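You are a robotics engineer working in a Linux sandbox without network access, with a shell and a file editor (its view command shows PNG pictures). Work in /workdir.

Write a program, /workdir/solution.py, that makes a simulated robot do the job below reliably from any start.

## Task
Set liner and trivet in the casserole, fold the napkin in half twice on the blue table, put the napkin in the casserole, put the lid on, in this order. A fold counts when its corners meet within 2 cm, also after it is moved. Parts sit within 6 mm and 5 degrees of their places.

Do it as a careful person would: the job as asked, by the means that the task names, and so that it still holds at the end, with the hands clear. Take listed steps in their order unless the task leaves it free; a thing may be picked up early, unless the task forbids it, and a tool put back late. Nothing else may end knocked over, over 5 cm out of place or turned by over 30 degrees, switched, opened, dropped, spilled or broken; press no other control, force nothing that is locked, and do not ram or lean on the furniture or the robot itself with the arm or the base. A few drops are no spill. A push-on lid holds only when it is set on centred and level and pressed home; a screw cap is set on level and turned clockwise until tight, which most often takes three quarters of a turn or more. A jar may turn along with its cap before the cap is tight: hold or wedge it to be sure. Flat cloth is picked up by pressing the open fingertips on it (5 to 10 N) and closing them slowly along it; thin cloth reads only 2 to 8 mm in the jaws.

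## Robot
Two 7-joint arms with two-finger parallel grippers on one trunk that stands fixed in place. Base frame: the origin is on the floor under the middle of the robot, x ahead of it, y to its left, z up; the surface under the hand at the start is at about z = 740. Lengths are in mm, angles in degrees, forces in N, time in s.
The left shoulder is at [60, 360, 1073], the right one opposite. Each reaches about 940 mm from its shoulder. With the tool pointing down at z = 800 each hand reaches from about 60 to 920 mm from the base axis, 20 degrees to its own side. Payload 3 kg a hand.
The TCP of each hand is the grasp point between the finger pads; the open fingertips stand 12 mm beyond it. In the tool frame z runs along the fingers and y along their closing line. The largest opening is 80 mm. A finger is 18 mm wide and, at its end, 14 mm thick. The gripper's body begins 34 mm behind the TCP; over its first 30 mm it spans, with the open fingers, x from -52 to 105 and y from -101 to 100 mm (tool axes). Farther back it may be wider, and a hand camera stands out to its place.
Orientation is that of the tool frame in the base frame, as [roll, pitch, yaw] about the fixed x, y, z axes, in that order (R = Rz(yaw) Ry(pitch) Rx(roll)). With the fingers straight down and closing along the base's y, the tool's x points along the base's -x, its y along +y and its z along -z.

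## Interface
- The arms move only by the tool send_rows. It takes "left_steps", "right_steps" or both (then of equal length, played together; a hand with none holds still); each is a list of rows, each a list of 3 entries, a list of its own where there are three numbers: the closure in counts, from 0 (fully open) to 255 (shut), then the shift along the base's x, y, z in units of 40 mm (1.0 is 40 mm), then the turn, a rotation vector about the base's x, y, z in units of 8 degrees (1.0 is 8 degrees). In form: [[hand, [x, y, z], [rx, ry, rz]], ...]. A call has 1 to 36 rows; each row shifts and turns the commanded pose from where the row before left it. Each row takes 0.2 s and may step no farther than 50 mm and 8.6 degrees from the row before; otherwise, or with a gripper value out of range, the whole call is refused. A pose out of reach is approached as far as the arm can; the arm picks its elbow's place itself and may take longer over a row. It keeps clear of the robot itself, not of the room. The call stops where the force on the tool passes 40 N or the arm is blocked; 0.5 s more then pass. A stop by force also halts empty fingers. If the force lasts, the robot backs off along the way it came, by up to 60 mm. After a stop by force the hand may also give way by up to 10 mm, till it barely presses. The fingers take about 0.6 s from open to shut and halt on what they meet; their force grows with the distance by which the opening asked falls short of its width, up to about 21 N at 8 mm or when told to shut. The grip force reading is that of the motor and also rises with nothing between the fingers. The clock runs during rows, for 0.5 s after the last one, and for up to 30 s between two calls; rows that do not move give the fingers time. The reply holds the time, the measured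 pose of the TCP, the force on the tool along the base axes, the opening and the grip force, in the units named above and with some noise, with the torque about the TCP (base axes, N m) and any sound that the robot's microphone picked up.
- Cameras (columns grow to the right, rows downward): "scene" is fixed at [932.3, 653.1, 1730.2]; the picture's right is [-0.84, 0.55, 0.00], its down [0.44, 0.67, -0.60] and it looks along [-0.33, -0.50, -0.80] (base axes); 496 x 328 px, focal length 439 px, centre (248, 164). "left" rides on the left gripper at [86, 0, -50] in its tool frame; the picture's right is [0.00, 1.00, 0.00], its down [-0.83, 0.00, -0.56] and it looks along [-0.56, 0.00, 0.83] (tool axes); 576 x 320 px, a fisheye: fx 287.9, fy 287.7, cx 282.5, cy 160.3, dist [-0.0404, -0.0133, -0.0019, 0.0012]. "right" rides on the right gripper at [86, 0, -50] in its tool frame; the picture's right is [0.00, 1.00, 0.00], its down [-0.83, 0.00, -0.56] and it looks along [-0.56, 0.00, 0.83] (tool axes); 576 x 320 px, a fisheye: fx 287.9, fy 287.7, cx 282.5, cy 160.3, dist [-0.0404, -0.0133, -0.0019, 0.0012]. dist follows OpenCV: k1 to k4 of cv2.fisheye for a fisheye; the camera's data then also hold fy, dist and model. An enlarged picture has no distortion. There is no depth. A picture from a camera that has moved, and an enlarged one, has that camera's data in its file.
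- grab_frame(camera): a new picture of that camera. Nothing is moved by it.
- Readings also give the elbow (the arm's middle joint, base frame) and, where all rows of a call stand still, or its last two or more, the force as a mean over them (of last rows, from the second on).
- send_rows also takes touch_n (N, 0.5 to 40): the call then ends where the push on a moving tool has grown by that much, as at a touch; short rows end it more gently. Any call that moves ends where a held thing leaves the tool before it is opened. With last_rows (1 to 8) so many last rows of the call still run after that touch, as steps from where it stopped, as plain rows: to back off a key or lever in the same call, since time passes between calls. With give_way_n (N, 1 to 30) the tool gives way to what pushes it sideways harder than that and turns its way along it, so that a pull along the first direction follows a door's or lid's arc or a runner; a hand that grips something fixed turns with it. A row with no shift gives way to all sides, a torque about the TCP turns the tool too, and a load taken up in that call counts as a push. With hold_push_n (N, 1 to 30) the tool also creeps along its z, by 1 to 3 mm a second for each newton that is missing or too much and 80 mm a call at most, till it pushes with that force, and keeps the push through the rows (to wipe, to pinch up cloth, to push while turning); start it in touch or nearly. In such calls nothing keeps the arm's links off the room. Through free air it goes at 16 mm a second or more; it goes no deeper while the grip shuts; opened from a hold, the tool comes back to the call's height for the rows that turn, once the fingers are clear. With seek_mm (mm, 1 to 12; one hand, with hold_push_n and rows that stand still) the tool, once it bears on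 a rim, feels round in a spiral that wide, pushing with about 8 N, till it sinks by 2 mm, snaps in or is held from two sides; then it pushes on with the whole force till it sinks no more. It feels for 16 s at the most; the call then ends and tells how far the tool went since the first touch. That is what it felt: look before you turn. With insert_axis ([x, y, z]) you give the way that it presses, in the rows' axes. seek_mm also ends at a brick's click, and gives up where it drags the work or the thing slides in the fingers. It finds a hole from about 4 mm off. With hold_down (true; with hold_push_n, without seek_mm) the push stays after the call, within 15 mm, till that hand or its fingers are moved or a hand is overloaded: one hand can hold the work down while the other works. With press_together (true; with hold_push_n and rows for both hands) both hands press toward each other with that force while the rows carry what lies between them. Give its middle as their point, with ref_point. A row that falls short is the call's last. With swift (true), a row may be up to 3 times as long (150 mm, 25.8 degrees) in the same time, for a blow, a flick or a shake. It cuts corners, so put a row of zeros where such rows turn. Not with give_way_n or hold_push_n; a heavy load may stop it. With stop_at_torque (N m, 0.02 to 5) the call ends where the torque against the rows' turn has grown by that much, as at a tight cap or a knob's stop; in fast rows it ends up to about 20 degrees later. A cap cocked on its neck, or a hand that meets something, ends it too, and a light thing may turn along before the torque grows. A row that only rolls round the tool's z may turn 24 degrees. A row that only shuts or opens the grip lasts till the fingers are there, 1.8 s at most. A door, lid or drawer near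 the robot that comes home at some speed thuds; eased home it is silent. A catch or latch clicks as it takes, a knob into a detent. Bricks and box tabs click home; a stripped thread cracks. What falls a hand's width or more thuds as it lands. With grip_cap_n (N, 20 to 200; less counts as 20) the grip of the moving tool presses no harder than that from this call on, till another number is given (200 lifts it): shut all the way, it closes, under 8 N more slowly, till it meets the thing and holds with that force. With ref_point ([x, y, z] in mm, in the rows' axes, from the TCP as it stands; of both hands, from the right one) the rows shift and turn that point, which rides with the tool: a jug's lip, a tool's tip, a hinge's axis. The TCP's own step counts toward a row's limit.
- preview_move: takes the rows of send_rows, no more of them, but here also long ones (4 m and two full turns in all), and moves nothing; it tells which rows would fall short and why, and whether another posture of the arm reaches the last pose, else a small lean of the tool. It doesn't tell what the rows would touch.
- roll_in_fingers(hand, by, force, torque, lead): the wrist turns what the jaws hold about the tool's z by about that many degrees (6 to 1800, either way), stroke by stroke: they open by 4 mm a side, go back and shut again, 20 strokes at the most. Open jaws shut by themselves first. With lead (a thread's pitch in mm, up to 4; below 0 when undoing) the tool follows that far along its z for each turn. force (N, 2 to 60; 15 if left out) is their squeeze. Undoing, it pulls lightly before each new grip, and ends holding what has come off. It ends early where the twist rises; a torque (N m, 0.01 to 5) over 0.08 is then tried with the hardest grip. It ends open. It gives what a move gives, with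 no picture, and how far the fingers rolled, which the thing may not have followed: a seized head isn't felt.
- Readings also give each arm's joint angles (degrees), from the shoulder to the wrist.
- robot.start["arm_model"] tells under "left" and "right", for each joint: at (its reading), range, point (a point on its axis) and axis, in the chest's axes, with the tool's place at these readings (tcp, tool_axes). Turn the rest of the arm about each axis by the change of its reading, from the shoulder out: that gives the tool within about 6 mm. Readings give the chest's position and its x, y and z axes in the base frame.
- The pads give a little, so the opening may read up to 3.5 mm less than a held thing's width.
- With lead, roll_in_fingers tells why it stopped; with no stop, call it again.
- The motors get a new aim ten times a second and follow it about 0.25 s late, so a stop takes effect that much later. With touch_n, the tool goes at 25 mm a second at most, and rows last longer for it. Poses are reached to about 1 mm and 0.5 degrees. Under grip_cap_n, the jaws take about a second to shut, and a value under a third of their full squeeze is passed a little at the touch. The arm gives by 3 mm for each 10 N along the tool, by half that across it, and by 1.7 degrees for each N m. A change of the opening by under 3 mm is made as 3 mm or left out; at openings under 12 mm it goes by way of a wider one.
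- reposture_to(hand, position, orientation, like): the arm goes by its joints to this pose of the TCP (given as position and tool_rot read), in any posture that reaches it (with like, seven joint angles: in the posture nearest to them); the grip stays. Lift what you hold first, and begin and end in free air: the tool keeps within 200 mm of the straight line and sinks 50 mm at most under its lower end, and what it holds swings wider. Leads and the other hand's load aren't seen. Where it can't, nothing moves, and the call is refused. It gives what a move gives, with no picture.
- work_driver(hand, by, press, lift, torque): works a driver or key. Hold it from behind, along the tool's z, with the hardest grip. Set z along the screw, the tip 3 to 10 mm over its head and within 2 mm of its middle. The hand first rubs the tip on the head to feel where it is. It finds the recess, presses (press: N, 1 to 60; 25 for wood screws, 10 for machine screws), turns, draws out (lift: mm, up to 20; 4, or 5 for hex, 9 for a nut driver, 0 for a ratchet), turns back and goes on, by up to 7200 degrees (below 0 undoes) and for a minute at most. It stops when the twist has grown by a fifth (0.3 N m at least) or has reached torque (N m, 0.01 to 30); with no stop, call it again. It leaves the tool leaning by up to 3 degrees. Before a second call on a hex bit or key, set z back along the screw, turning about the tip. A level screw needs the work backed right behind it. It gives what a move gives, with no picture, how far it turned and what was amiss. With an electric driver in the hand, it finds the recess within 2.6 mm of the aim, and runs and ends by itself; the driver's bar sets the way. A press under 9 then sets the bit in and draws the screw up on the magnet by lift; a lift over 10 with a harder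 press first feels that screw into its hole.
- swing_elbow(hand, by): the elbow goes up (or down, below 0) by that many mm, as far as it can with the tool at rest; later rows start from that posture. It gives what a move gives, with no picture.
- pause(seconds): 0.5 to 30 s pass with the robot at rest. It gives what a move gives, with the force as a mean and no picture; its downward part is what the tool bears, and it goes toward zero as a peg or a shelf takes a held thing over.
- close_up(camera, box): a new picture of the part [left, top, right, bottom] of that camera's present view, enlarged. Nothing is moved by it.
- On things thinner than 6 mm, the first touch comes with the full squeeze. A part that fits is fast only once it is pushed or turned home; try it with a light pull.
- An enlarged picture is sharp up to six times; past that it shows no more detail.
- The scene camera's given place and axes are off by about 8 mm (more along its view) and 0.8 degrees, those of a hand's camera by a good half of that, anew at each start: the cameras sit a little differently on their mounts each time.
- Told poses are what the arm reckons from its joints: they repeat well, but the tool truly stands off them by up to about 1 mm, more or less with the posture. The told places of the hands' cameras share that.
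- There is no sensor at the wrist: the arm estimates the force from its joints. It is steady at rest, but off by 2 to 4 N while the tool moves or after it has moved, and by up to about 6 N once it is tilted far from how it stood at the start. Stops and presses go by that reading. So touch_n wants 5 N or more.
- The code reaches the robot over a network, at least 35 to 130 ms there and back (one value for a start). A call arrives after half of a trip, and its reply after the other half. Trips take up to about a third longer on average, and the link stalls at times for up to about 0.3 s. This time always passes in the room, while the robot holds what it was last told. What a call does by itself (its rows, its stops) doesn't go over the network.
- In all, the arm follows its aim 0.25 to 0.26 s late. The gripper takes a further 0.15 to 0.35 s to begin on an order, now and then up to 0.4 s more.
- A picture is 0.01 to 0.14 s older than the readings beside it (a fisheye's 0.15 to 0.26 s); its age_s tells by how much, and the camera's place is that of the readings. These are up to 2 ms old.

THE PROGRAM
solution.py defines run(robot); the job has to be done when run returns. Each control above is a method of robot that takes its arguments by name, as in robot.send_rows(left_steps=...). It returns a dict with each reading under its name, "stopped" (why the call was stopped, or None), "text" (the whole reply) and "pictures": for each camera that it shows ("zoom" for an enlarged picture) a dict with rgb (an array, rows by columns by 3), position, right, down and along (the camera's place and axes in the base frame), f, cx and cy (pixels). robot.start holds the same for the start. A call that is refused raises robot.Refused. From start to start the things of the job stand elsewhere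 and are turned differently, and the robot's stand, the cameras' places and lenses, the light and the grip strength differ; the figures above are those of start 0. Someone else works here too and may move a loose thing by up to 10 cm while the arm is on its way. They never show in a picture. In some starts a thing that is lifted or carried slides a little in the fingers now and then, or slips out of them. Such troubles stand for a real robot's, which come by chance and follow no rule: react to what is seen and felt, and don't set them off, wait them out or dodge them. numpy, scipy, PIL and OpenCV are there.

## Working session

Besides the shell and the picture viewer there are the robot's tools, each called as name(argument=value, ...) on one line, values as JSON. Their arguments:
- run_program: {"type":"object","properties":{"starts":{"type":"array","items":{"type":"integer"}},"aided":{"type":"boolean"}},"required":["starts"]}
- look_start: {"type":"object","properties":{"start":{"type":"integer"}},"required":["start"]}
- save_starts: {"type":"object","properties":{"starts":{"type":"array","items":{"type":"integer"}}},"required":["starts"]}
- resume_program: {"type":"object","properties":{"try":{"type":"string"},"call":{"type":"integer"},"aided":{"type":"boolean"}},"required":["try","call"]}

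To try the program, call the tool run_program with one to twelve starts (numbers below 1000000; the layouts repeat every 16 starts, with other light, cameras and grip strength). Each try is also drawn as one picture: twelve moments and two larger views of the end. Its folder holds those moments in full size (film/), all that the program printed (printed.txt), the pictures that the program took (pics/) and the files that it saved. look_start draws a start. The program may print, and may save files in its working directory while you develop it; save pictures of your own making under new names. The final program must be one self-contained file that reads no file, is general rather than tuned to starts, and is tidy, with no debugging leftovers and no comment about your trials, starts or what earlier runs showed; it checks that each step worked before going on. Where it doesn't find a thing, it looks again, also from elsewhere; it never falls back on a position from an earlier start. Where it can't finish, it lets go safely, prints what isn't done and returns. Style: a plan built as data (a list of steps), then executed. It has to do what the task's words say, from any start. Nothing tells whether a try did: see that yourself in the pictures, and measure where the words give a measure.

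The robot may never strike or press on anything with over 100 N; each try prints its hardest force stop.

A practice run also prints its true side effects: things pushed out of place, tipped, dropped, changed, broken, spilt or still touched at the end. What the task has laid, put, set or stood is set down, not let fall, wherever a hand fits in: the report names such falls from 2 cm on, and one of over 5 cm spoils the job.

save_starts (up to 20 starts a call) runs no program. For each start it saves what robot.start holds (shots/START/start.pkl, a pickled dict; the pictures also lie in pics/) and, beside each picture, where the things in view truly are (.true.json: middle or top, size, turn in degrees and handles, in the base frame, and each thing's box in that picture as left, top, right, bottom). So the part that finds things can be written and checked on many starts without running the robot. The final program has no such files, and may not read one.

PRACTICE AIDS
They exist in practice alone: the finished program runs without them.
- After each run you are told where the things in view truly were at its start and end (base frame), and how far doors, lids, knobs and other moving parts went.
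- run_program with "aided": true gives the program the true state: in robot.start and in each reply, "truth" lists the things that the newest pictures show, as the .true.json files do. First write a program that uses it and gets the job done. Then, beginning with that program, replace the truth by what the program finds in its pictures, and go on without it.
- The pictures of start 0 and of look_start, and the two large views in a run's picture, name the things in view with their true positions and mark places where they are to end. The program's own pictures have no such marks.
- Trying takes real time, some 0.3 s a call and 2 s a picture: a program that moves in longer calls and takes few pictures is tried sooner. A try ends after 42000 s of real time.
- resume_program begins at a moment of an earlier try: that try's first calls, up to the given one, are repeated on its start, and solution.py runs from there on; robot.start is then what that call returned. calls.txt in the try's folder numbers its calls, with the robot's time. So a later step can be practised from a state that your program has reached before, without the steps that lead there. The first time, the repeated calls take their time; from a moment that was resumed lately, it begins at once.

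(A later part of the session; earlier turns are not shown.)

```bash
cd /workdir; ls; ls dev dev/src runs; cat dev/src/a_motion.py
```

```text
dev
pics
runs
shots
solution.py
start0
dev:
all_left.png
all_right.png
all_scene.png
base.py
cam.py
counter
exp13.py
last.sh
m.png
m2.png
meas.py
mont.py
out.sh
src
sum.py

dev/src:
a_motion.py
x_exp.py
x_run.py

runs:
002_start0
003_start0
004_start0
004_start1
004_start2
005_start1
006_start1
007_start1
007_start17
007_start33
008_start1
008_start17
008_start33
008_start49
009_start12
009_start28
010_start12
010_start28
010_start44
010_start60
010_start76
010_start92
011_start12
012_start12
012_start28
012_start44
012_start60
013_start12
013_start28
014_start28
015_start12
016_start3
016_start7
017_start3
017_start7
018_start24
018_start8
019_start3
020_start7
021_start12
021_start14
021_start24
021_start25
021_start28
021_start30
021_start8
021_start9
022_start12
022_start14
022_start24
022_start25
022_start28
022_start30
022_start40
022_start41
022_start44
022_start46
022_start8
022_start9
"""Line a casserole with liner and trivet, fold a napkin twice, lay it in and put the lid on.

Lengths are in mm and angles in degrees, in the robot's base frame.
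"""
from collections import namedtuple

import cv2
import numpy as np
from scipy import ndimage
from scipy.optimize import least_squares
from scipy.spatial.transform import Rotation

HANDS = ('left', 'right')
SIDE = {'left': 1, 'right': -1}
TABLE_Z = 740.0
FINGERTIP = 12.0
UP = np.array([0.0, 0.0, 1.0])
TOOL_DOWN = np.diag([-1.0, 1.0, -1.0])


class Trouble(Exception):
    """A step did not go as it should."""


# ---------------------------------------------------------------- geometry

def turn(axis, angle):
    return Rotation.from_rotvec(np.asarray(axis, float) * angle, degrees=True).as_matrix()


def heading(angle):
    return np.array([np.cos(np.radians(angle)), np.sin(np.radians(angle)), 0.0])


def bearing(vector):
    return np.degrees(np.arctan2(vector[1], vector[0]))


def at(point, z):
    return np.array([point[0], point[1], z], float)


def apart(a, b):
    """Distance in the table's plane."""
    return np.linalg.norm(np.asarray(a)[..., :2] - np.asarray(b)[..., :2], axis=-1)


def tool(yaw, lean=0.0, tilt=0.0):
    """Fingers down; lean moves the wrist to the camera's side, tilt along the closing line."""
    return turn(UP, yaw) @ turn([1, 0, 0], -tilt) @ turn([0, 1, 0], -lean) @ TOOL_DOWN


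def yaw_of(hand, rot):
    """The tool's yaw, within the range that this hand's wrist can turn through."""
    middle = -SIDE[hand] * 65
    return middle + (bearing(rot[:, 1]) - 90 - middle + 180) % 360 - 180


def shoulder(hand):
    return np.array([60.0, SIDE[hand] * 360.0, 1073.0])


def reach_left(hand, position, rot):
    """How much farther the arm could stretch with the tool in this pose."""
    axis = rot[:, 2]
    arm = position - 207 * axis - shoulder(hand)
    along = arm @ axis
    across = np.sqrt((arm ** 2).sum(-1) - along ** 2) - 88
    return 715 - np.hypot(along, across)


class Pair(namedtuple('Pair', 'x y z line gap lean tilt skew', defaults=[0, 0, 0])):
    """Both hands back to back on one crease.

    line is the bearing from the right hand to the left one. Cloth is drawn toward
    line + 90, and tilt lets the wrists lead that way.
    """

    @property
    def ahead(self):
        return heading(self.line + 90)

    def shifted(self, ahead=0.0, up=0.0, **changes):
        x, y, z = np.array(self[:3]) + self.ahead * ahead + UP * up
        return self._replace(x=x, y=y, z=z, **changes)

    def poses(self):
        half = heading(self.line) * self.gap / 2
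        return {'left': (np.array(self[:3]) + half, tool(self.line - 180, self.lean + self.skew, -self.tilt)),
                'right': (np.array(self[:3]) - half, tool(self.line, self.lean - self.skew, self.tilt))}


# ---------------------------------------------------------------- motion

class Arms:
    """Moves the hands by poses and tells where a move did not end as asked."""

    def __init__(self, robot):
        self.robot = robot
        self.state = robot.start
        self.closure = dict.fromkeys(HANDS, 0)

    def pose(self, hand):
        rot = Rotation.from_euler('xyz', self.state[hand + '_tool_rot'], degrees=True)
        return np.array(self.state[hand + '_position'], float), rot.as_matrix()

    def width(self, hand):
        return self.state[hand + '_grip_width']

    def set_opening(self, hand, opening):
        self.closure[hand] = int(round(255 * (1 - opening / 80)))

    def send(self, rows, **options):
        self.state = self.robot.send_rows(**{h + '_steps': r for h, r in rows.items()}, **options)
        return self.state['stopped']

    def still_row(self, hand):
        return [self.closure[hand], [0, 0, 0], [0, 0, 0]]

    def grip(self, hands, opening):
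        for hand in hands:
            self.set_opening(hand, opening)
        self.send({hand: [self.still_row(hand)] * 5 for hand in hands})

    def miss(self, entry):
        """How far the hands are from the poses of entry, a degree counting as 1.5 mm."""
        misses = []
        for hand, (position, rot) in entry.items():
            now, now_rot = self.pose(hand)
            twist = np.degrees(Rotation.from_matrix(rot @ now_rot.T).magnitude())
            misses += [np.linalg.norm(position - now), 1.5 * twist]
        return max(misses)

    def rows_through(self, path):
        rows = {}
        for hand in path[0]:
            poses = [self.pose(hand)] + [entry[hand] for entry in path]
            rows[hand] = []
            for (p0, r0), (p1, r1) in zip(poses, poses[1:]):
                spin = Rotation.from_matrix(r1 @ r0.T).as_rotvec(degrees=True)
                count = int(max(np.linalg.norm(p1 - p0) / 49, np.linalg.norm(spin) / 8.5)) + 1
                row = [self.closure[hand], ((p1 - p0) / 40 / count).tolist(), (spin / 8 / count).tolist()]
                rows[hand] += [row] * count
        length = max(map(len, rows.values()))
        return {hand: (r + [self.still_row(hand)] * length)[:min(length, 36)] for hand, r in rows.items()}

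    def follow(self, path, **options):
        """Plays the entries {hand: pose} of path, one a row; returns why it stopped, if it did."""
        shortfalls = 0
        while path:
            part = path[:34]
            stopped = self.send(self.rows_through(part), **options)
            if stopped and 'other arm' not in stopped:
                return stopped
            misses = [self.miss(entry) for entry in part]
            if misses[-1] < 4.5:
                path = path[34:]
                continue
            shortfalls += 1
            if shortfalls > 6:
                return 'a hand cannot get to its pose'
            path = path[min(np.argmin(misses), len(part) - 1):]
        return None

    def line_to(self, goals, step):
        legs, count = {}, 1
        for hand, (position, rot) in goals.items():
            start, start_rot = self.pose(hand)
            yaw = yaw_of(hand, rot) - yaw_of(hand, start_rot)
            rest = Rotation.from_matrix(turn(UP, -yaw) @ rot @ start_rot.T).as_rotvec(degrees=True)
            legs[hand] = start, start_rot, position - start, yaw, rest
            count = max(count, np.linalg.norm(position - start) / step,
                        (abs(yaw) + np.linalg.norm(rest)) / 8)
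        return [{hand: (start + shift * s, turn(UP, yaw * s) @ turn(rest, s) @ start_rot)
                 for hand, (start, start_rot, shift, yaw, rest) in legs.items()}
                for s in np.linspace(0, 1, int(np.ceil(count)) + 1)[1:]]

    def move_all(self, goals, step=30.0, **options):
        stopped = self.follow(self.line_to(goals, step), **options)
        if stopped:
            raise Trouble(stopped)

    def move(self, hand, position, rot=None, step=30.0, **options):
        self.move_all({hand: (position, self.pose(hand)[1] if rot is None else rot)}, step, **options)

    def raise_to(self, hand, z, step=20.0):
        position = self.pose(hand)[0]
        if position[2] < z - 1:
            self.move(hand, at(position, z), step=step)

    def feel_down(self, hand, z, force=6.0):
        """Lowers the hand to z or till it touches, and returns the height that it got to."""
        position, rot = self.pose(hand)
        self.follow(self.line_to({hand: (at(position, z), rot)}, 10.0), touch_n=force)
        return self.pose(hand)[0][2]

    def move_pair(self, keys, step=8.0):
        """Takes both hands through the given Pairs, the first of which is where they stand."""
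        path = []
        for a, b in zip(keys, keys[1:]):
            change = np.subtract(b, a)
            swing = np.radians(abs(change[3])) * a.gap / 2
            count = max(1, (np.linalg.norm(change[:3]) + swing) / step, np.abs(change[[3, 5, 6, 7]]).sum() / 4)
            path += [Pair(*(np.array(a) + change * s)).poses()
                     for s in np.linspace(0, 1, int(np.ceil(count)) + 1)[1:]]
        stopped = self.follow(path)
        if stopped:
            raise Trouble(stopped)

    def pinch(self, hands, opening, push):
        """Presses the open fingertips on cloth and closes them slowly along it."""
        self.send({hand: [self.still_row(hand)] * 3 for hand in hands}, hold_push_n=push)
        rows = {hand: [] for hand in hands}
        for width in [*np.arange(opening - 4, 12, -4), 0, 0, 0]:
            for hand in hands:
                self.set_opening(hand, width)
                rows[hand].append(self.still_row(hand))
        self.send(rows, hold_push_n=push)
        level = np.mean([self.pose(hand)[0][2] for hand in hands])
        self.send({hand: [[255, [0, 0, 0.1], [0, 0, 0]]] * 2 for hand in hands})
        return level
```

```bash
cd /workdir; cat dev/src/x_exp.py; cat dev/src/x_run.py; cat dev/cam.py dev/mont.py dev/last.sh
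```

```text
import time
def variant(V):
    f = '/workdir/dev/counter'
    k = int(open(f).read()); open(f, 'w').write(str(k + 1))
    print('VARIANT', k, V[k % len(V)])
    return V[k % len(V)]
CAM = np.array([86.0, 0, -50])
BODY = np.array([[x, y, -34] for x in (-52, 35) for y in (-101, -50, 0, 50, 101)] + [[x, y, -34] for x in (70, 105) for y in (-45, 0, 45)], float)
class X:
    def __init__(s, robot):
        s.r = robot; s.a = Arms(robot); s.T = {}
        s.take(robot.start)
        send = s.a.send
        def logged(rows, **o):
            st = send(rows, **o); t = s.a.state
            if st and 'changed by as much' not in st and 'other arm' not in st: print('   STOP t', t['t'], st[:70], o)
            for line in t['text'].split('\n'):
                if 'out of reach' in line and 'other arm' not in line: print('   SHORT t', t['t'], line[:5], line[58:150])
            return st
        s.a.send = logged
    def take(s, r):
        for t in r['truth']:
            if 'centre' in t: s.T[t['name']] = t
            elif t['name'] == 'blue table': s.edge = t['top'][0] - 350
    def snap(s, cam):
        s.take(s.r.grab_frame(camera=cam))
    def c(s, n): return np.array(s.T[n]['centre'], float)
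    def look(s, h, xy, z, yaw, height=330, off=(0, 0, 0)):
        for k in range(6):
            R = tool(yaw - SIDE[h] * 30 * k, -28)
            p = at(xy, z + height) + off - R @ CAM
            if reach_left(h, p, R) > 15: break
        s.a.raise_to(h, 900)
        s.a.move(h, p, R, 40); s.r.pause(seconds=0.5); s.snap(h)
    def park(s, h):
        s.a.raise_to(h, 950)
        s.a.move(h, np.array([330, SIDE[h] * 500, 1080.]), tool(yaw_of(h, s.a.pose(h)[1]).clip(-90, 90)), 40)
    def show(s, *names):
        for n in names: print('  TRUE', n, s.T[n]['centre'], 'tilt', s.T[n].get('tilt'))
    def rel(s, tag, d, cam='left'):
        s.snap(cam); t = s.T['napkin']
        C = np.array(t['own_corners']); e = np.array([-d[1], d[0], 0]); q = C - C.mean(0)
        sp = max(np.linalg.norm(a - b) for a in C for b in C)
        print(' %-7s w%.1f/%.1f spread %2.0f al %s lat %s z %s top %d open %.2f' % (tag, s.a.width('left'), s.a.width('right'), sp, (q @ d).round().astype(int), (q @ e).round().astype(int), (C[:, 2] - 740).astype(int), t['top_z'] - 740, t['lies_open']))
        return C
    def rigid(s):
        a = s.a
        s.snap('scene')
        s.park('left')
        for yaw, hh, off in ((0, 330, (0, 0, 0)), (90, 330, (0, 0, 0)), (170, 330, (0, 0, 0)), (170, 230, (0, 100, 0)), (60, 230, (60, -60, 0))):
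            s.look('right', s.c('casserole'), 796, yaw, hh, np.array(off))
        for h, name, rr, zg, tilt, bear in (('right', 'steel liner', 108.5, 783, 0, 180), ('left', 'steel trivet', 102, 757.5, 12, 90)):
            o = 'left' if h == 'right' else 'right'; out = heading(bear) * rr
            if h == 'left':
                for yaw, hh, off in ((-170, 330, (0, 0, 0)), (-170, 230, (0, -100, 0)), (-60, 230, (60, 60, 0)), (-90, 330, (0, 0, 0))):
                    s.look('left', s.c(name), 760, yaw, hh, np.array(off))
            for attempt in range(4):
                a.set_opening(h, 80)
                s.look(h, s.c(name), zg, bear - 90)
                R = tool(bear - 90, 0, tilt); a.set_opening(h, 33)
                for _ in range(3):
                    c = s.c(name); a.move(h, at(c + out, zg + 55), R); s.r.pause(seconds=0.5); s.snap(h)
                    if apart(c, s.c(name)) < 2: break
                    print('MOVED', name, c, s.c(name), a.state['t'])
                z = a.feel_down(h, zg); a.grip([h], 0)
                print(name, 'gripped at', z, a.width(h), a.state[h + '_gripper_force'])
                try:
                    a.raise_to(h, zg + 30, 5); a.raise_to(h, 880, 12)
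                    k = s.c('casserole')
                    a.move(h, at(k + out, 880), tool(bear - 90), 20); s.watch(o, k)
                    if apart(k, s.c('casserole')) > 2:
                        print('MOVED casserole', k, s.c('casserole'), a.state['t']); k = s.c('casserole')
                        a.move(h, at(k + out, 880), None, 20); s.watch(o, k)
                    err = at(s.c(name) - k, 0); print(' in hand', err, s.T[name]['tilt'])
                    a.move(h, at(k + out - err, 880 - 20)); s.watch(o, k)
                    z = a.feel_down(h, 795); s.snap(o); print(' touch at', z); s.show(name)
                    a.grip([h], 12 if h == 'right' else 17); a.raise_to(h, 900); a.set_opening(h, 80)
                    s.park(h if h == 'left' else o)
                    s.look('right', k, 800, 90); s.show(name, 'casserole')
                    break
                except Trouble as e:
                    print('TROUBLE', e, a.state['t'], a.pose(h)[0], a.width(h), a.state['text'][-700:-200]); s.snap(h); s.show(name); s.park(o)
            s.park('right')
    def watch(s, o, k):
        s.a.set_opening(o, 80)
        s.a.move(o, at(k + [0, SIDE[o] * 220, 0], 1080), tool(-90 * SIDE[o]), 40); s.r.pause(seconds=0.5); s.snap(o)
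    # ---- planning
    def room(s, spots, cloth, pairs):
        """least margin for each spot"""
        k, l = s.c('casserole'), s.c('casserole lid')
        P = spots[:, None] + cloth[None]
        m = [(apart(P, k) - 124).min(1), (apart(P, l) - 120).min(1), (P[..., 0] - s.edge).min(1) + 15]
        for pr in pairs:
            for h, (p, R) in pr.poses().items():
                m.append(reach_left(h, spots + p, R))
                B = spots[:, None] + (p + BODY @ R.T)[None]
                m.append(np.where(B[..., 2] < 812, apart(B, k) - 124, 999).min(1))
                m.append(np.where(B[..., 2] < 796, apart(B, l) - 20, 999).min(1))
        return np.min(m, 0)
    def best(s, cloth, pairs, near):
        g = np.array([[x, y, 0.] for x in range(400, 800, 5) for y in range(-150, 450, 5)])
        m = s.room(g, cloth, pairs)
        i = np.argmax(np.minimum(m, 35) - 0.03 * apart(g, near))
        return g[i], m[i]
    def rect(s, line, across, a0, a1):
        return np.array([heading(line) * u + heading(line + 90) * v for u in np.linspace(-across / 2, across / 2, 7) for v in np.linspace(a0, a1, 5)])
    def over(s, pr, w):
        a = s.a
        for h in HANDS: a.set_opening(h, w)
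        far = pr._replace(gap=max(pr.gap, 210), z=880)
        a.move_all(far.poses())
        a.move_pair([far, pr._replace(gap=max(pr.gap, 150), z=835)], 15)
        a.move_pair([pr._replace(gap=max(pr.gap, 150), z=835), pr._replace(z=800), pr._replace(z=pr.z + 16)], 6)
    def jaws(s, ws, push, hs=HANDS, creep=False):
        a = s.a; rows = {h: [] for h in hs}
        for i, w in enumerate(ws):
            for h in hs:
                a.set_opening(h, w); r = a.still_row(h)
                if creep: r[2] = [0, 0, 0.01 * (-1) ** i]
                rows[h].append(r)
        a.send(rows, hold_push_n=push)
    def squeeze(s, w, push, step=4, creep=False):
        a = s.a
        for h in HANDS: a.feel_down(h, 745, 5)
        s.jaws([w] * 3, push)
        s.jaws([*np.arange(w - step, 12 if not creep else 0, -step), 0, 0, 0] + [0] * 3 * creep, push, creep=creep)
        return np.mean([a.pose(h)[0][2] for h in HANDS])
    def unload(s):
        s.a.send({h: [[s.a.closure[h], [0, 0, 0.1], [0, 0, 0]]] * 2 for h in HANDS})
    def pinch(s, pr, w, push, step=4, creep=False):
        s.over(pr, w); z = s.squeeze(w, push, step, creep); s.unload()
        return pr._replace(z=z)
    def slide(s, h, p, yaw, d):
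        a = s.a; a.set_opening(h, 30); R = tool(yaw)
        a.move(h, at(p, 850), R); a.move(h, at(p, 770), R); a.feel_down(h, 745, 5)
        n = int(np.ceil(np.linalg.norm(d) / 5))
        a.send({h: [a.still_row(h)] * 2 + [[a.closure[h], (d / n / 40).tolist(), [0, 0, 0]]] * n}, hold_push_n=6)
        a.raise_to(h, 800, 10); a.set_opening(h, 80)
    def C(s): return np.array(s.T['napkin']['own_corners'])
    def release(s, pr, sg=1, w=28):
        a = s.a
        a.grip(HANDS, w)
        up = pr.shifted(15 * sg, 40)
        a.move_pair([pr, up]); a.move_pair([up, up._replace(z=900, tilt=0, gap=pr.gap + 100)], 25)
        for h in HANDS: a.set_opening(h, 80)
    def view(s, c):
        a = s.a
        a.move('right', np.array([450, -300, 1000.]), tool(90), 40)
        s.look('left', c, 740, -90, 380)
    def fold1(s, v):
        a = s.a
        s.look('left', s.c('napkin'), 740, -90, 380)
        C = np.array(s.T['napkin']['own_corners']); c = at(C.mean(0), 0); line = bearing(C[3] + C[0] - C[2] - C[1])
        pr = Pair(0, 0, 754, line, 170, 0, 0)
        cloth = s.rect(line, 240, -120, 120)
        if s.room(c[None], cloth, [pr])[0] < 8:
            e = heading(line)
            ds = np.arange(0, 90, 5); m = s.room(c + ds[:, None] * e, cloth, [pr]); dd = ds[np.argmax(np.minimum(m, 15))]
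            print('drag', dd, m.max())
            a.set_opening('left', 80); R = tool(line - 180)
            a.move('left', at(c + e * 100, 850), R); a.move('left', at(c + e * 100, 775), R); a.feel_down('left', 745, 5)
            a.send({'left': [a.still_row('left')] * 2 + [[0, (e * 5 / 40).tolist(), [0, 0, 0]]] * int(dd / 5)}, hold_push_n=6)
            a.raise_to('left', 800, 10)
            s.look('left', s.c('napkin'), 740, -90, 380)
            C0 = C; C = np.array(s.T['napkin']['own_corners']); c = at(C.mean(0), 0); line = bearing(C[3] + C[0] - C[2] - C[1])
            
        sides = lambda C: np.linalg.norm(C - np.roll(C, 1, 0), axis=1).round()
        print(' sides', sides(C), end=' ')
        u = heading(line - 90); s.slide('left', C[2] - u * 45 + heading(line) * 28, line - 180, u * v['pull'])
        s.look('left', s.c('napkin'), 740, -90, 380); C0 = C; C = s.C(); c = at(C.mean(0), 0); line = bearing(C[3] + C[0] - C[2] - C[1])
        print('->', sides(C), 'moved', ((C - C0) @ u).round(), 'top', s.T['napkin']['top_z'] - 740)
        best = None
        for sg in (1,):
            end = Pair(0, 0, 759 + 7 * (v['tilt1'] > 0), 45, 166, 0, v['tilt1']).shifted(45 * sg); start = end.shifted(-155 * sg, 120)
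            spot, m = s.best(s.rect(45, 262, -112 * sg, 66 * sg), [end, start, Pair(0, 0, 754, 135, 100, 8, 0)], c)
            pass
            if best is None or m > best[1] + 5: best = spot, m, sg, end, start
        spot, m, sg, end, start = best
        mv = lambda p: p._replace(x=p.x + spot[0], y=p.y + spot[1])
        end, start = mv(end), mv(start)
        pr = s.pinch(Pair(c[0], c[1], 754, line, 170, 0, 0), v['w1'], 9, v['step1'])
        s.snap('left'); s.snap('right'); print(' pinched', a.width('left'), a.width('right'), ((s.C() - C) @ heading(line - 90)).round(), end=' ')
        p0 = pr.shifted(0, 5, gap=166)
        a.move_pair([p0, p0.shifted(0, 120), start], 10)
        a.move_pair([start, end], 10)
        s.release(end, sg)
        s.view(spot)
        C = np.array(s.T['napkin']['own_corners']); print('ERR1 al', (np.array([C[2] - C[1], C[3] - C[0]]) @ heading(135)).round(), 'lat', (np.array([C[2] - C[1], C[3] - C[0]]) @ heading(45)).round())
        return heading(135) * sg
    def fold2(s, d1, v):
        a = s.a
        C = np.array(s.T['napkin']['own_corners'])
        e = at(C[3] + C[0] - C[2] - C[1], 0); line = bearing(e) + 90
        d1 = heading(line) * np.sign(heading(line) @ d1)
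        c = at(C.mean(0), 0) + d1 * 64
        end = Pair(0, 0, 754 + v['low'], 80, v['gap'] - 2, v['lean'], v['tilt']).shifted(45)
        start = end.shifted(-170)._replace(z=880); mid = end.shifted(-50)._replace(z=784)
        spot, m = s.best(s.rect(80, 134, -128, 100), [end, start, mid, end.shifted(10, tilt=0)], c)
        mv = lambda p: p._replace(x=p.x + spot[0], y=p.y + spot[1])
        end, start, mid = mv(end), mv(start), mv(mid)
        pr = s.pinch(Pair(c[0], c[1], 755, line, v['gap'], v['lean'], 0).shifted(-v['off']), v['w'], 10)
        s.snap('left'); s.snap('right')
        print(' gathered', np.abs((np.array(s.T['napkin']['own_corners']) - C) @ e / np.linalg.norm(e)).round(), a.width('left'), a.width('right'), pr.z)
        p0 = pr.shifted(0, 5, gap=v['gap'] - 2)
        a.move_pair([p0, p0.shifted(0, 120), start], 10); s.rel('hang', end.ahead)
        a.move_pair([start, mid, end], 7); s.rel('laid', end.ahead)
        s.release(end); s.view(spot); s.rel('free', end.ahead)
        return end
    def stow(s, end, v):
        a = s.a; d = end.ahead; floor = v['floor']
        t = s.T['napkin']; K = np.array(t['corners']); C = np.array(t['own_corners'])
        ax = [at(K[1] - K[0], 0), at(K[2] - K[1], 0)]; u = max(ax, key=lambda q: abs(q @ d) / np.linalg.norm(q)); u = u / np.linalg.norm(u) * np.sign(u @ d)
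        line = bearing(u) - 90; line = (line + 90) % 360 - 90; c = K.mean(0); L = np.ptp(K @ u)
        print(' square', round(L), round(np.ptp(K @ heading(line))), 'apex from release', round((c - np.array(end[:3])) @ u + L / 2))
        base = Pair(c[0], c[1], 760, line, v['gap'], v['lean'], 0)
        if v['mode'] == 'crease': sg = 1; pr = base.shifted(L / 2 + v['a'] - v['rw'] / 2); hang = 112; fin_at = 45
        else: sg = -1; pr = base.shifted((C @ u).max() - c @ u + v['a']); hang = 130 - v['a'] - v['rw'] / 2; fin_at = hang - 62 + 8
        pr = s.pinch(pr, v['rw'], v['rpush'])
        C2 = s.rel('regrip', d); s.snap('right'); print('   moved', ((C2 - C) @ u).round(), pr.z)
        k = s.c('casserole')
        p0 = pr.shifted(0, 5, gap=v['gap'] - 2); p1 = p0.shifted(-20 * sg)._replace(z=floor + 45 + 12 + hang + 20)
        mid = Pair(k[0], k[1], floor + 12 + v['clow'], 72, v['gap'] - 2, v['lean'], 0)
        fin = mid.shifted(sg * fin_at, tilt=sg * v['ctilt'])
        top = mid.shifted(-sg * 68)._replace(z=p1.z)
        a.move_pair([p0, p0.shifted(-20 * sg, hang), p1], 10); s.rel('hang', d); s.snap('right')
        a.move_pair([p1, top], 15)
        low = top._replace(z=floor + 12 + hang + 2)
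        a.move_pair([top, low, fin.shifted(-25 * sg, 10), fin], 7); s.rel('laid', mid.ahead); s.snap('right')
        s.release(fin, sg)
        s.park('left'); s.look('right', k, 800, 90); C = s.rel('in', mid.ahead, 'right'); print('  centre off', round((s.c('napkin') - k) @ mid.ahead * sg))
    def lid(s):
        a = s.a
        l = s.c('casserole lid'); h = 'left' if l[1] > 0 else 'right'
        if h == 'left': s.park('right')
        az = bearing(l - shoulder(h)); yaw = az - 180 * SIDE[h]
        s.look(h, l, 750, yaw)
        for lean in range(0, 50, 2):
            R = tool(yaw, -lean)
            if reach_left(h, at(l, 776), R) > 12: break
        print('lid', h, yaw, lean)
        a.set_opening(h, 70)
        a.move(h, at(l, 850), R); s.snap(h); l = s.c('casserole lid'); a.move(h, at(l, 815), R); s.snap(h)
        z = a.feel_down(h, 765); print(' touch', z); a.raise_to(h, z + 3); s.snap(h)
        a.grip([h], 0); print(' width', a.width(h)); s.snap(h)
        a.raise_to(h, 810, 5); s.snap(h); s.show('casserole lid'); a.raise_to(h, 880, 10)
        k = s.c('casserole'); az2 = bearing(k - shoulder(h))
        a.move(h, at(k, 880), turn(UP, az2 - az) @ R, 15); s.watch('left' if h == 'right' else 'right', k); s.show('casserole lid', 'casserole')
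        z2 = a.feel_down(h, 815); print(' touch', z2 - z); s.snap(h)
        a.grip([h], 70); a.raise_to(h, 900); s.park('left'); s.look('right', k, 800, 90); s.show('casserole lid', 'casserole')
BASE = dict(floor=748, gap=100, lean=8, w=44, off=0, tilt=22, low=12, roff=0, rw=50, rpush=7, clow=28, ctilt=15, cend=45)
def run(robot):
    x = X(robot); a = x.a
    v = dict(BASE, **variant([dict(k=k, pull=(12, 20)[k % 2], tilt1=(0, 20, 20)[k % 3], w1=(46, 56)[k // 2 % 2], step1=(4, 8)[k // 6]) for k in range(12)]))
    x.snap('scene')
    try:
        a.move('right', np.array([450, -300, 1000.]), tool(90), 40)
        x.fold1(v)
        P = [(w, push, st, sk) for sk in (0, 8) for w in (44, 56) for push, st in ((6, 4), (10, 4), (10, 3.2), (10, 11))]
        rng = np.random.default_rng(v['k']); first = True
        for i in rng.permutation(16)[:6]:
            w, push, st, sk = P[i]
            C = x.C(); e = at(C[3] + C[0] - C[2] - C[1], 0); e /= np.linalg.norm(e); line = bearing(e) + 90
            c = at(C.mean(0), 0) + heading(line) * (64 + sk / 2)
            pr = Pair(c[0], c[1], 755, line, 100 - sk / 2, 8, 0, sk)
            if first: x.over(pr, w)
            else:
                for h in HANDS: a.set_opening(h, w)
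                a.move_all(pr._replace(z=772).poses(), 4)
            first = False
            z = x.squeeze(w, push, st, st == 3.2); x.snap('left'); x.snap('right'); C2 = x.C(); ws = a.width('left'), a.width('right')
            x.jaws([*np.arange(14, w + 3, 4)], push)
            x.unload(); a.move_all(pr._replace(z=780).poses(), 6); x.snap('right'); C3 = x.C()
            sgn = np.array([-1, 1, 1, -1])
            print('P', P[i], ws, 'g', ((C2 - C) @ e * sgn).round().astype(int), 'res', ((C3 - C) @ e * sgn).round().astype(int), 'top', int(x.T['napkin']['top_z'] - 740))
    except Trouble as e:
        import traceback; print(traceback.format_exc().split('\n')[1:7:3], 'TROUBLE', e)
import json,cv2,numpy as np
def load(path):
    d=json.load(open(path[:-4]+'.json')); d={k:(np.array(v) if isinstance(v,list) else v) for k,v in d.items()}
    d['rgb']=cv2.imread(path)[:,:,::-1].copy(); return d
def axes(c): return np.array([c['right'],c['down'],c['along']])
def project(c,P):
    q=(np.asarray(P,float)-c['position'])@axes(c).T
    if c.get('model')=='fisheye':
        r=np.hypot(q[...,0],q[...,1]); th=np.arctan2(r,q[...,2]); k=c['dist']
        td=th*(1+k[0]*th**2+k[1]*th**4+k[2]*th**6+k[3]*th**8); s=td/np.maximum(r,1e-9)
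    else: s=1/q[...,2]
    return np.stack([c['cx']+c['f']*q[...,0]*s,c['cy']+c.get('fy',c['f'])*q[...,1]*s],-1)
def topview(c,ctr,z,half,res):
    g=np.arange(-half,half,res)
    X,Y=np.meshgrid(ctr[0]-g,ctr[1]-g,indexing='ij')
    uv=project(c,np.stack([X,Y,np.full_like(X,z)],-1)).astype(np.float32)-0.5
    return cv2.remap(c['rgb'],uv[...,0],uv[...,1],cv2.INTER_CUBIC)
def polar(c,ctr,z,r0,r1,res=0.1):
    a=np.radians(np.arange(0,360,0.5)); r=np.arange(r0,r1,res)
    P=np.stack([ctr[0]+r[:,None]*np.cos(a),ctr[1]+r[:,None]*np.sin(a),np.full((len(r),len(a)),z)],-1)
    uv=project(c,P).astype(np.float32)-0.5
    return cv2.remap(c['rgb'],uv[...,0],uv[...,1],cv2.INTER_CUBIC)
import sys,cv2,numpy as np
def mont(files,out,cols=3,scale=1.0,flip=False):
    ims=[cv2.imread(f) for f in files]
    if flip: ims=[cv2.rotate(i,cv2.ROTATE_180) for i in ims]
    ims=[cv2.resize(i,None,fx=scale,fy=scale,interpolation=cv2.INTER_CUBIC if scale>1 else cv2.INTER_AREA) for i in ims]
    H=max(i.shape[0] for i in ims);W=max(i.shape[1] for i in ims)
    rows=(len(ims)+cols-1)//cols
    M=np.zeros((rows*H,cols*W,3),np.uint8)
    for k,(i,f) in enumerate(zip(ims,files)):
        y,x=k//cols*H,k%cols*W
        M[y:y+i.shape[0],x:x+i.shape[1]]=i
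        cv2.putText(M,f.split('/')[-1][:-4],(x+3,y+14),0,0.45,(0,255,255),1)
    cv2.imwrite(out,M)
if __name__=='__main__':
    a=sys.argv[1:]
    mont(a[3:],a[0],int(a[1]),abs(float(a[2])),float(a[2])<0)
#!/bin/bash
# all folders of the newest run
n=$(ls /workdir/runs | tail -1 | cut -d_ -f1); ls -d /workdir/runs/${n}_*
```

```bash
cd /workdir; ls runs/021_start12 runs/021_start12/pics | head -80; cat runs/021_start12/printed.txt; cat runs/021_start8/printed.txt; cat shots/0/pics/000_scene.true.json | head -c 3500
```

```text
runs/021_start12:
calls.txt
film
film.png
pics
printed.txt
solution.py

runs/021_start12/pics:
000_left.json
000_left.png
000_right.json
000_right.png
000_scene.json
000_scene.png
001_scene.json
001_scene.png
006_left.json
006_left.png
017_left.json
017_left.png
039_left.json
039_left.png
050_left.json
050_left.png
051_right.json
051_right.png
054_left.json
054_left.png
057_left.json
057_left.png
066_left.json
066_left.png
067_left.json
067_left.png
VARIANT 3 {'mode': 'hem', 'a': 30, 'rw': 44, 'rpush': 13, 'clow': 18, 'ctilt': 0}
drag 30 38.473365502300226
 pinched 753.55 1.7 1.7
ERR1 [ 4. -3.  2.] [ 3. -3.  1.]
real 231 65.5
 gathered [18. 15. 16. 29.] 2.2 2.2 754.85
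 hang    w2.2/2.2 spread 23 al [ -4   2  12 -10] lat [-2 -8  5  6] z [ 7  6 14 20] top 142 open 0.08
 laid    w2.2/2.2 spread 21 al [-7 -6 11  2] lat [-1 -9  4  7] z [4 2 1 5] top 26 open 0.25
 free    w79.8/79.8 spread 21 al [-7 -6 10  2] lat [-1 -9  4  6] z [4 2 1 5] top 26 open 0.27
real 461 116.4
 square 133 124 apex from release 14
   STOP t 123.3 stopped in row 4 (left hand): the arm was blocked (arm near the other arm); the commanded  {} [-0.3, 0.8, 0.1] [0.5, 0.0, 0.3]
['  File "solution.py", line 452, in run', '  File "solution.py", line 410, in stow'] TROUBLE stopped in row 4 (left hand): the arm was blocked (arm near the other arm); the commanded pose is now the measured one
VARIANT 4 {'mode': 'hem', 'a': 30, 'rw': 44, 'rpush': 10, 'clow': 18, 'ctilt': 0}
drag 55 20.94146666859973
 pinched 753.5 1.9 1.9
ERR1 [ 3. -5.  2.] [ 3. -4.  2.]
real 204 60.2
   SHORT t 66.6 left  row 5 (row 5: the arm would meet the other arm; short by 10.0 mm and 0.0 degrees)
   SHORT t 67.3 left  row 1 (row 1: the arm would meet the other arm; short by 9.0 mm and 0.0 degrees)
   SHORT t 68.1 left  row 1 (row 1: the arm would meet the other arm; short by 8.0 mm and 0.0 degrees)
   SHORT t 68.8 left  row 1 (row 1: the arm would meet the other arm; short by 8.0 mm and 0.0 degrees)
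 gathered [14. 15. 16. 14.] 2.2 3.2 754.95
 hang    w2.2/3.1 spread 29 al [  1   5  11 -17] lat [-1 -4  1  4] z [10 11 13 19] top 140 open 0.06
 laid    w2.2/3.1 spread 11 al [-3  1  6 -4] lat [ 0 -4  1  2] z [2 1 1 6] top 25 open 0.24
 free    w80.1/79.7 spread 10 al [-4  1  5 -3] lat [ 1 -4  1  2] z [2 1 1 6] top 14 open 0.27
real 398 103.4
 square 128 128 apex from release 12
   STOP t 110.2 stopped in row 5 (left hand): the arm was blocked (arm near the other arm); the commanded  {} [-0.6, -0.7, -0.3] [0.5, 0.6, -0.2]
   SHORT t 110.2 left  row 5 (row 5: the arm would meet the other arm; short by 10.0 mm and 0.0 degrees)
   SHORT t 110.2 right  row 5 (row 5: the arm would meet the other arm; short by 10.0 mm and 0.0 degrees)
['  File "solution.py", line 452, in run', '  File "solution.py", line 410, in stow'] TROUBLE stopped in row 5 (left hand): the arm was blocked (arm near the other arm); the commanded pose is now the measured one
{"time_s": 0.0, "things": [{"name": "casserole", "centre": [498.0, -149.0, 768.0], "size": [248.0, 248.0, 56.0], "yaw": -96.0, "tilt": 0, "foot_top_z": [740.0, 796.0], "box": [183, 76, 267, 146]}, {"name": "steel liner", "centre": [669.0, -461.0, 767.0], "size": [232.0, 232.0, 54.0], "yaw": -122.0, "tilt": 0, "foot_top_z": [740.0, 794.0], "handles": [[576.0, -402.0, 780.0]], "box": [92, 43, 166, 102]}, {"name": "steel trivet", "centre": [554.0, 423.0, 750.0], "size": [210.0, 210.0, 20.0], "yaw": 29.0, "tilt": 0, "foot_top_z": [740.0, 760.0], "handles": [[605.0, 333.0, 754.0]], "box": [286, 233, 376, 319]}, {"name": "napkin", "centre": [500.0, 133.0, 741.0], "corners": [[632.0, 8.0, 743.0], [626.0, 267.0, 742.0], [367.0, 257.0, 741.0], [380.0, -2.0, 742.0]], "top_z": 747.0, "own_corners": [[367.0, 257.0, 741.0], [380.0, -2.0, 742.0], [632.0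, 8.0, 743.0], [626.0, 267.0, 742.0]], "lies_open": 1.0, "box": [214, 132, 344, 241]}, {"name": "blue table", "top": [700.0, 0.0, 740.0], "size": [1280.0, 700.0], "yaw": -90.0}, {"name": "casserole", "top": [498.0, -149.0, 756.0], "size": [160.0, 160.0], "yaw": -96.0}, {"name": "casserole lid", "centre": [856.0, 51.0, 763.0], "size": [240.0, 240.0, 46.0], "yaw": -134.0, "tilt": 0, "foot_top_z": [740.0, 786.0], "handles": [[856.0, 51.0, 778.0]], "box": [99, 180, 193, 264]}]}
```

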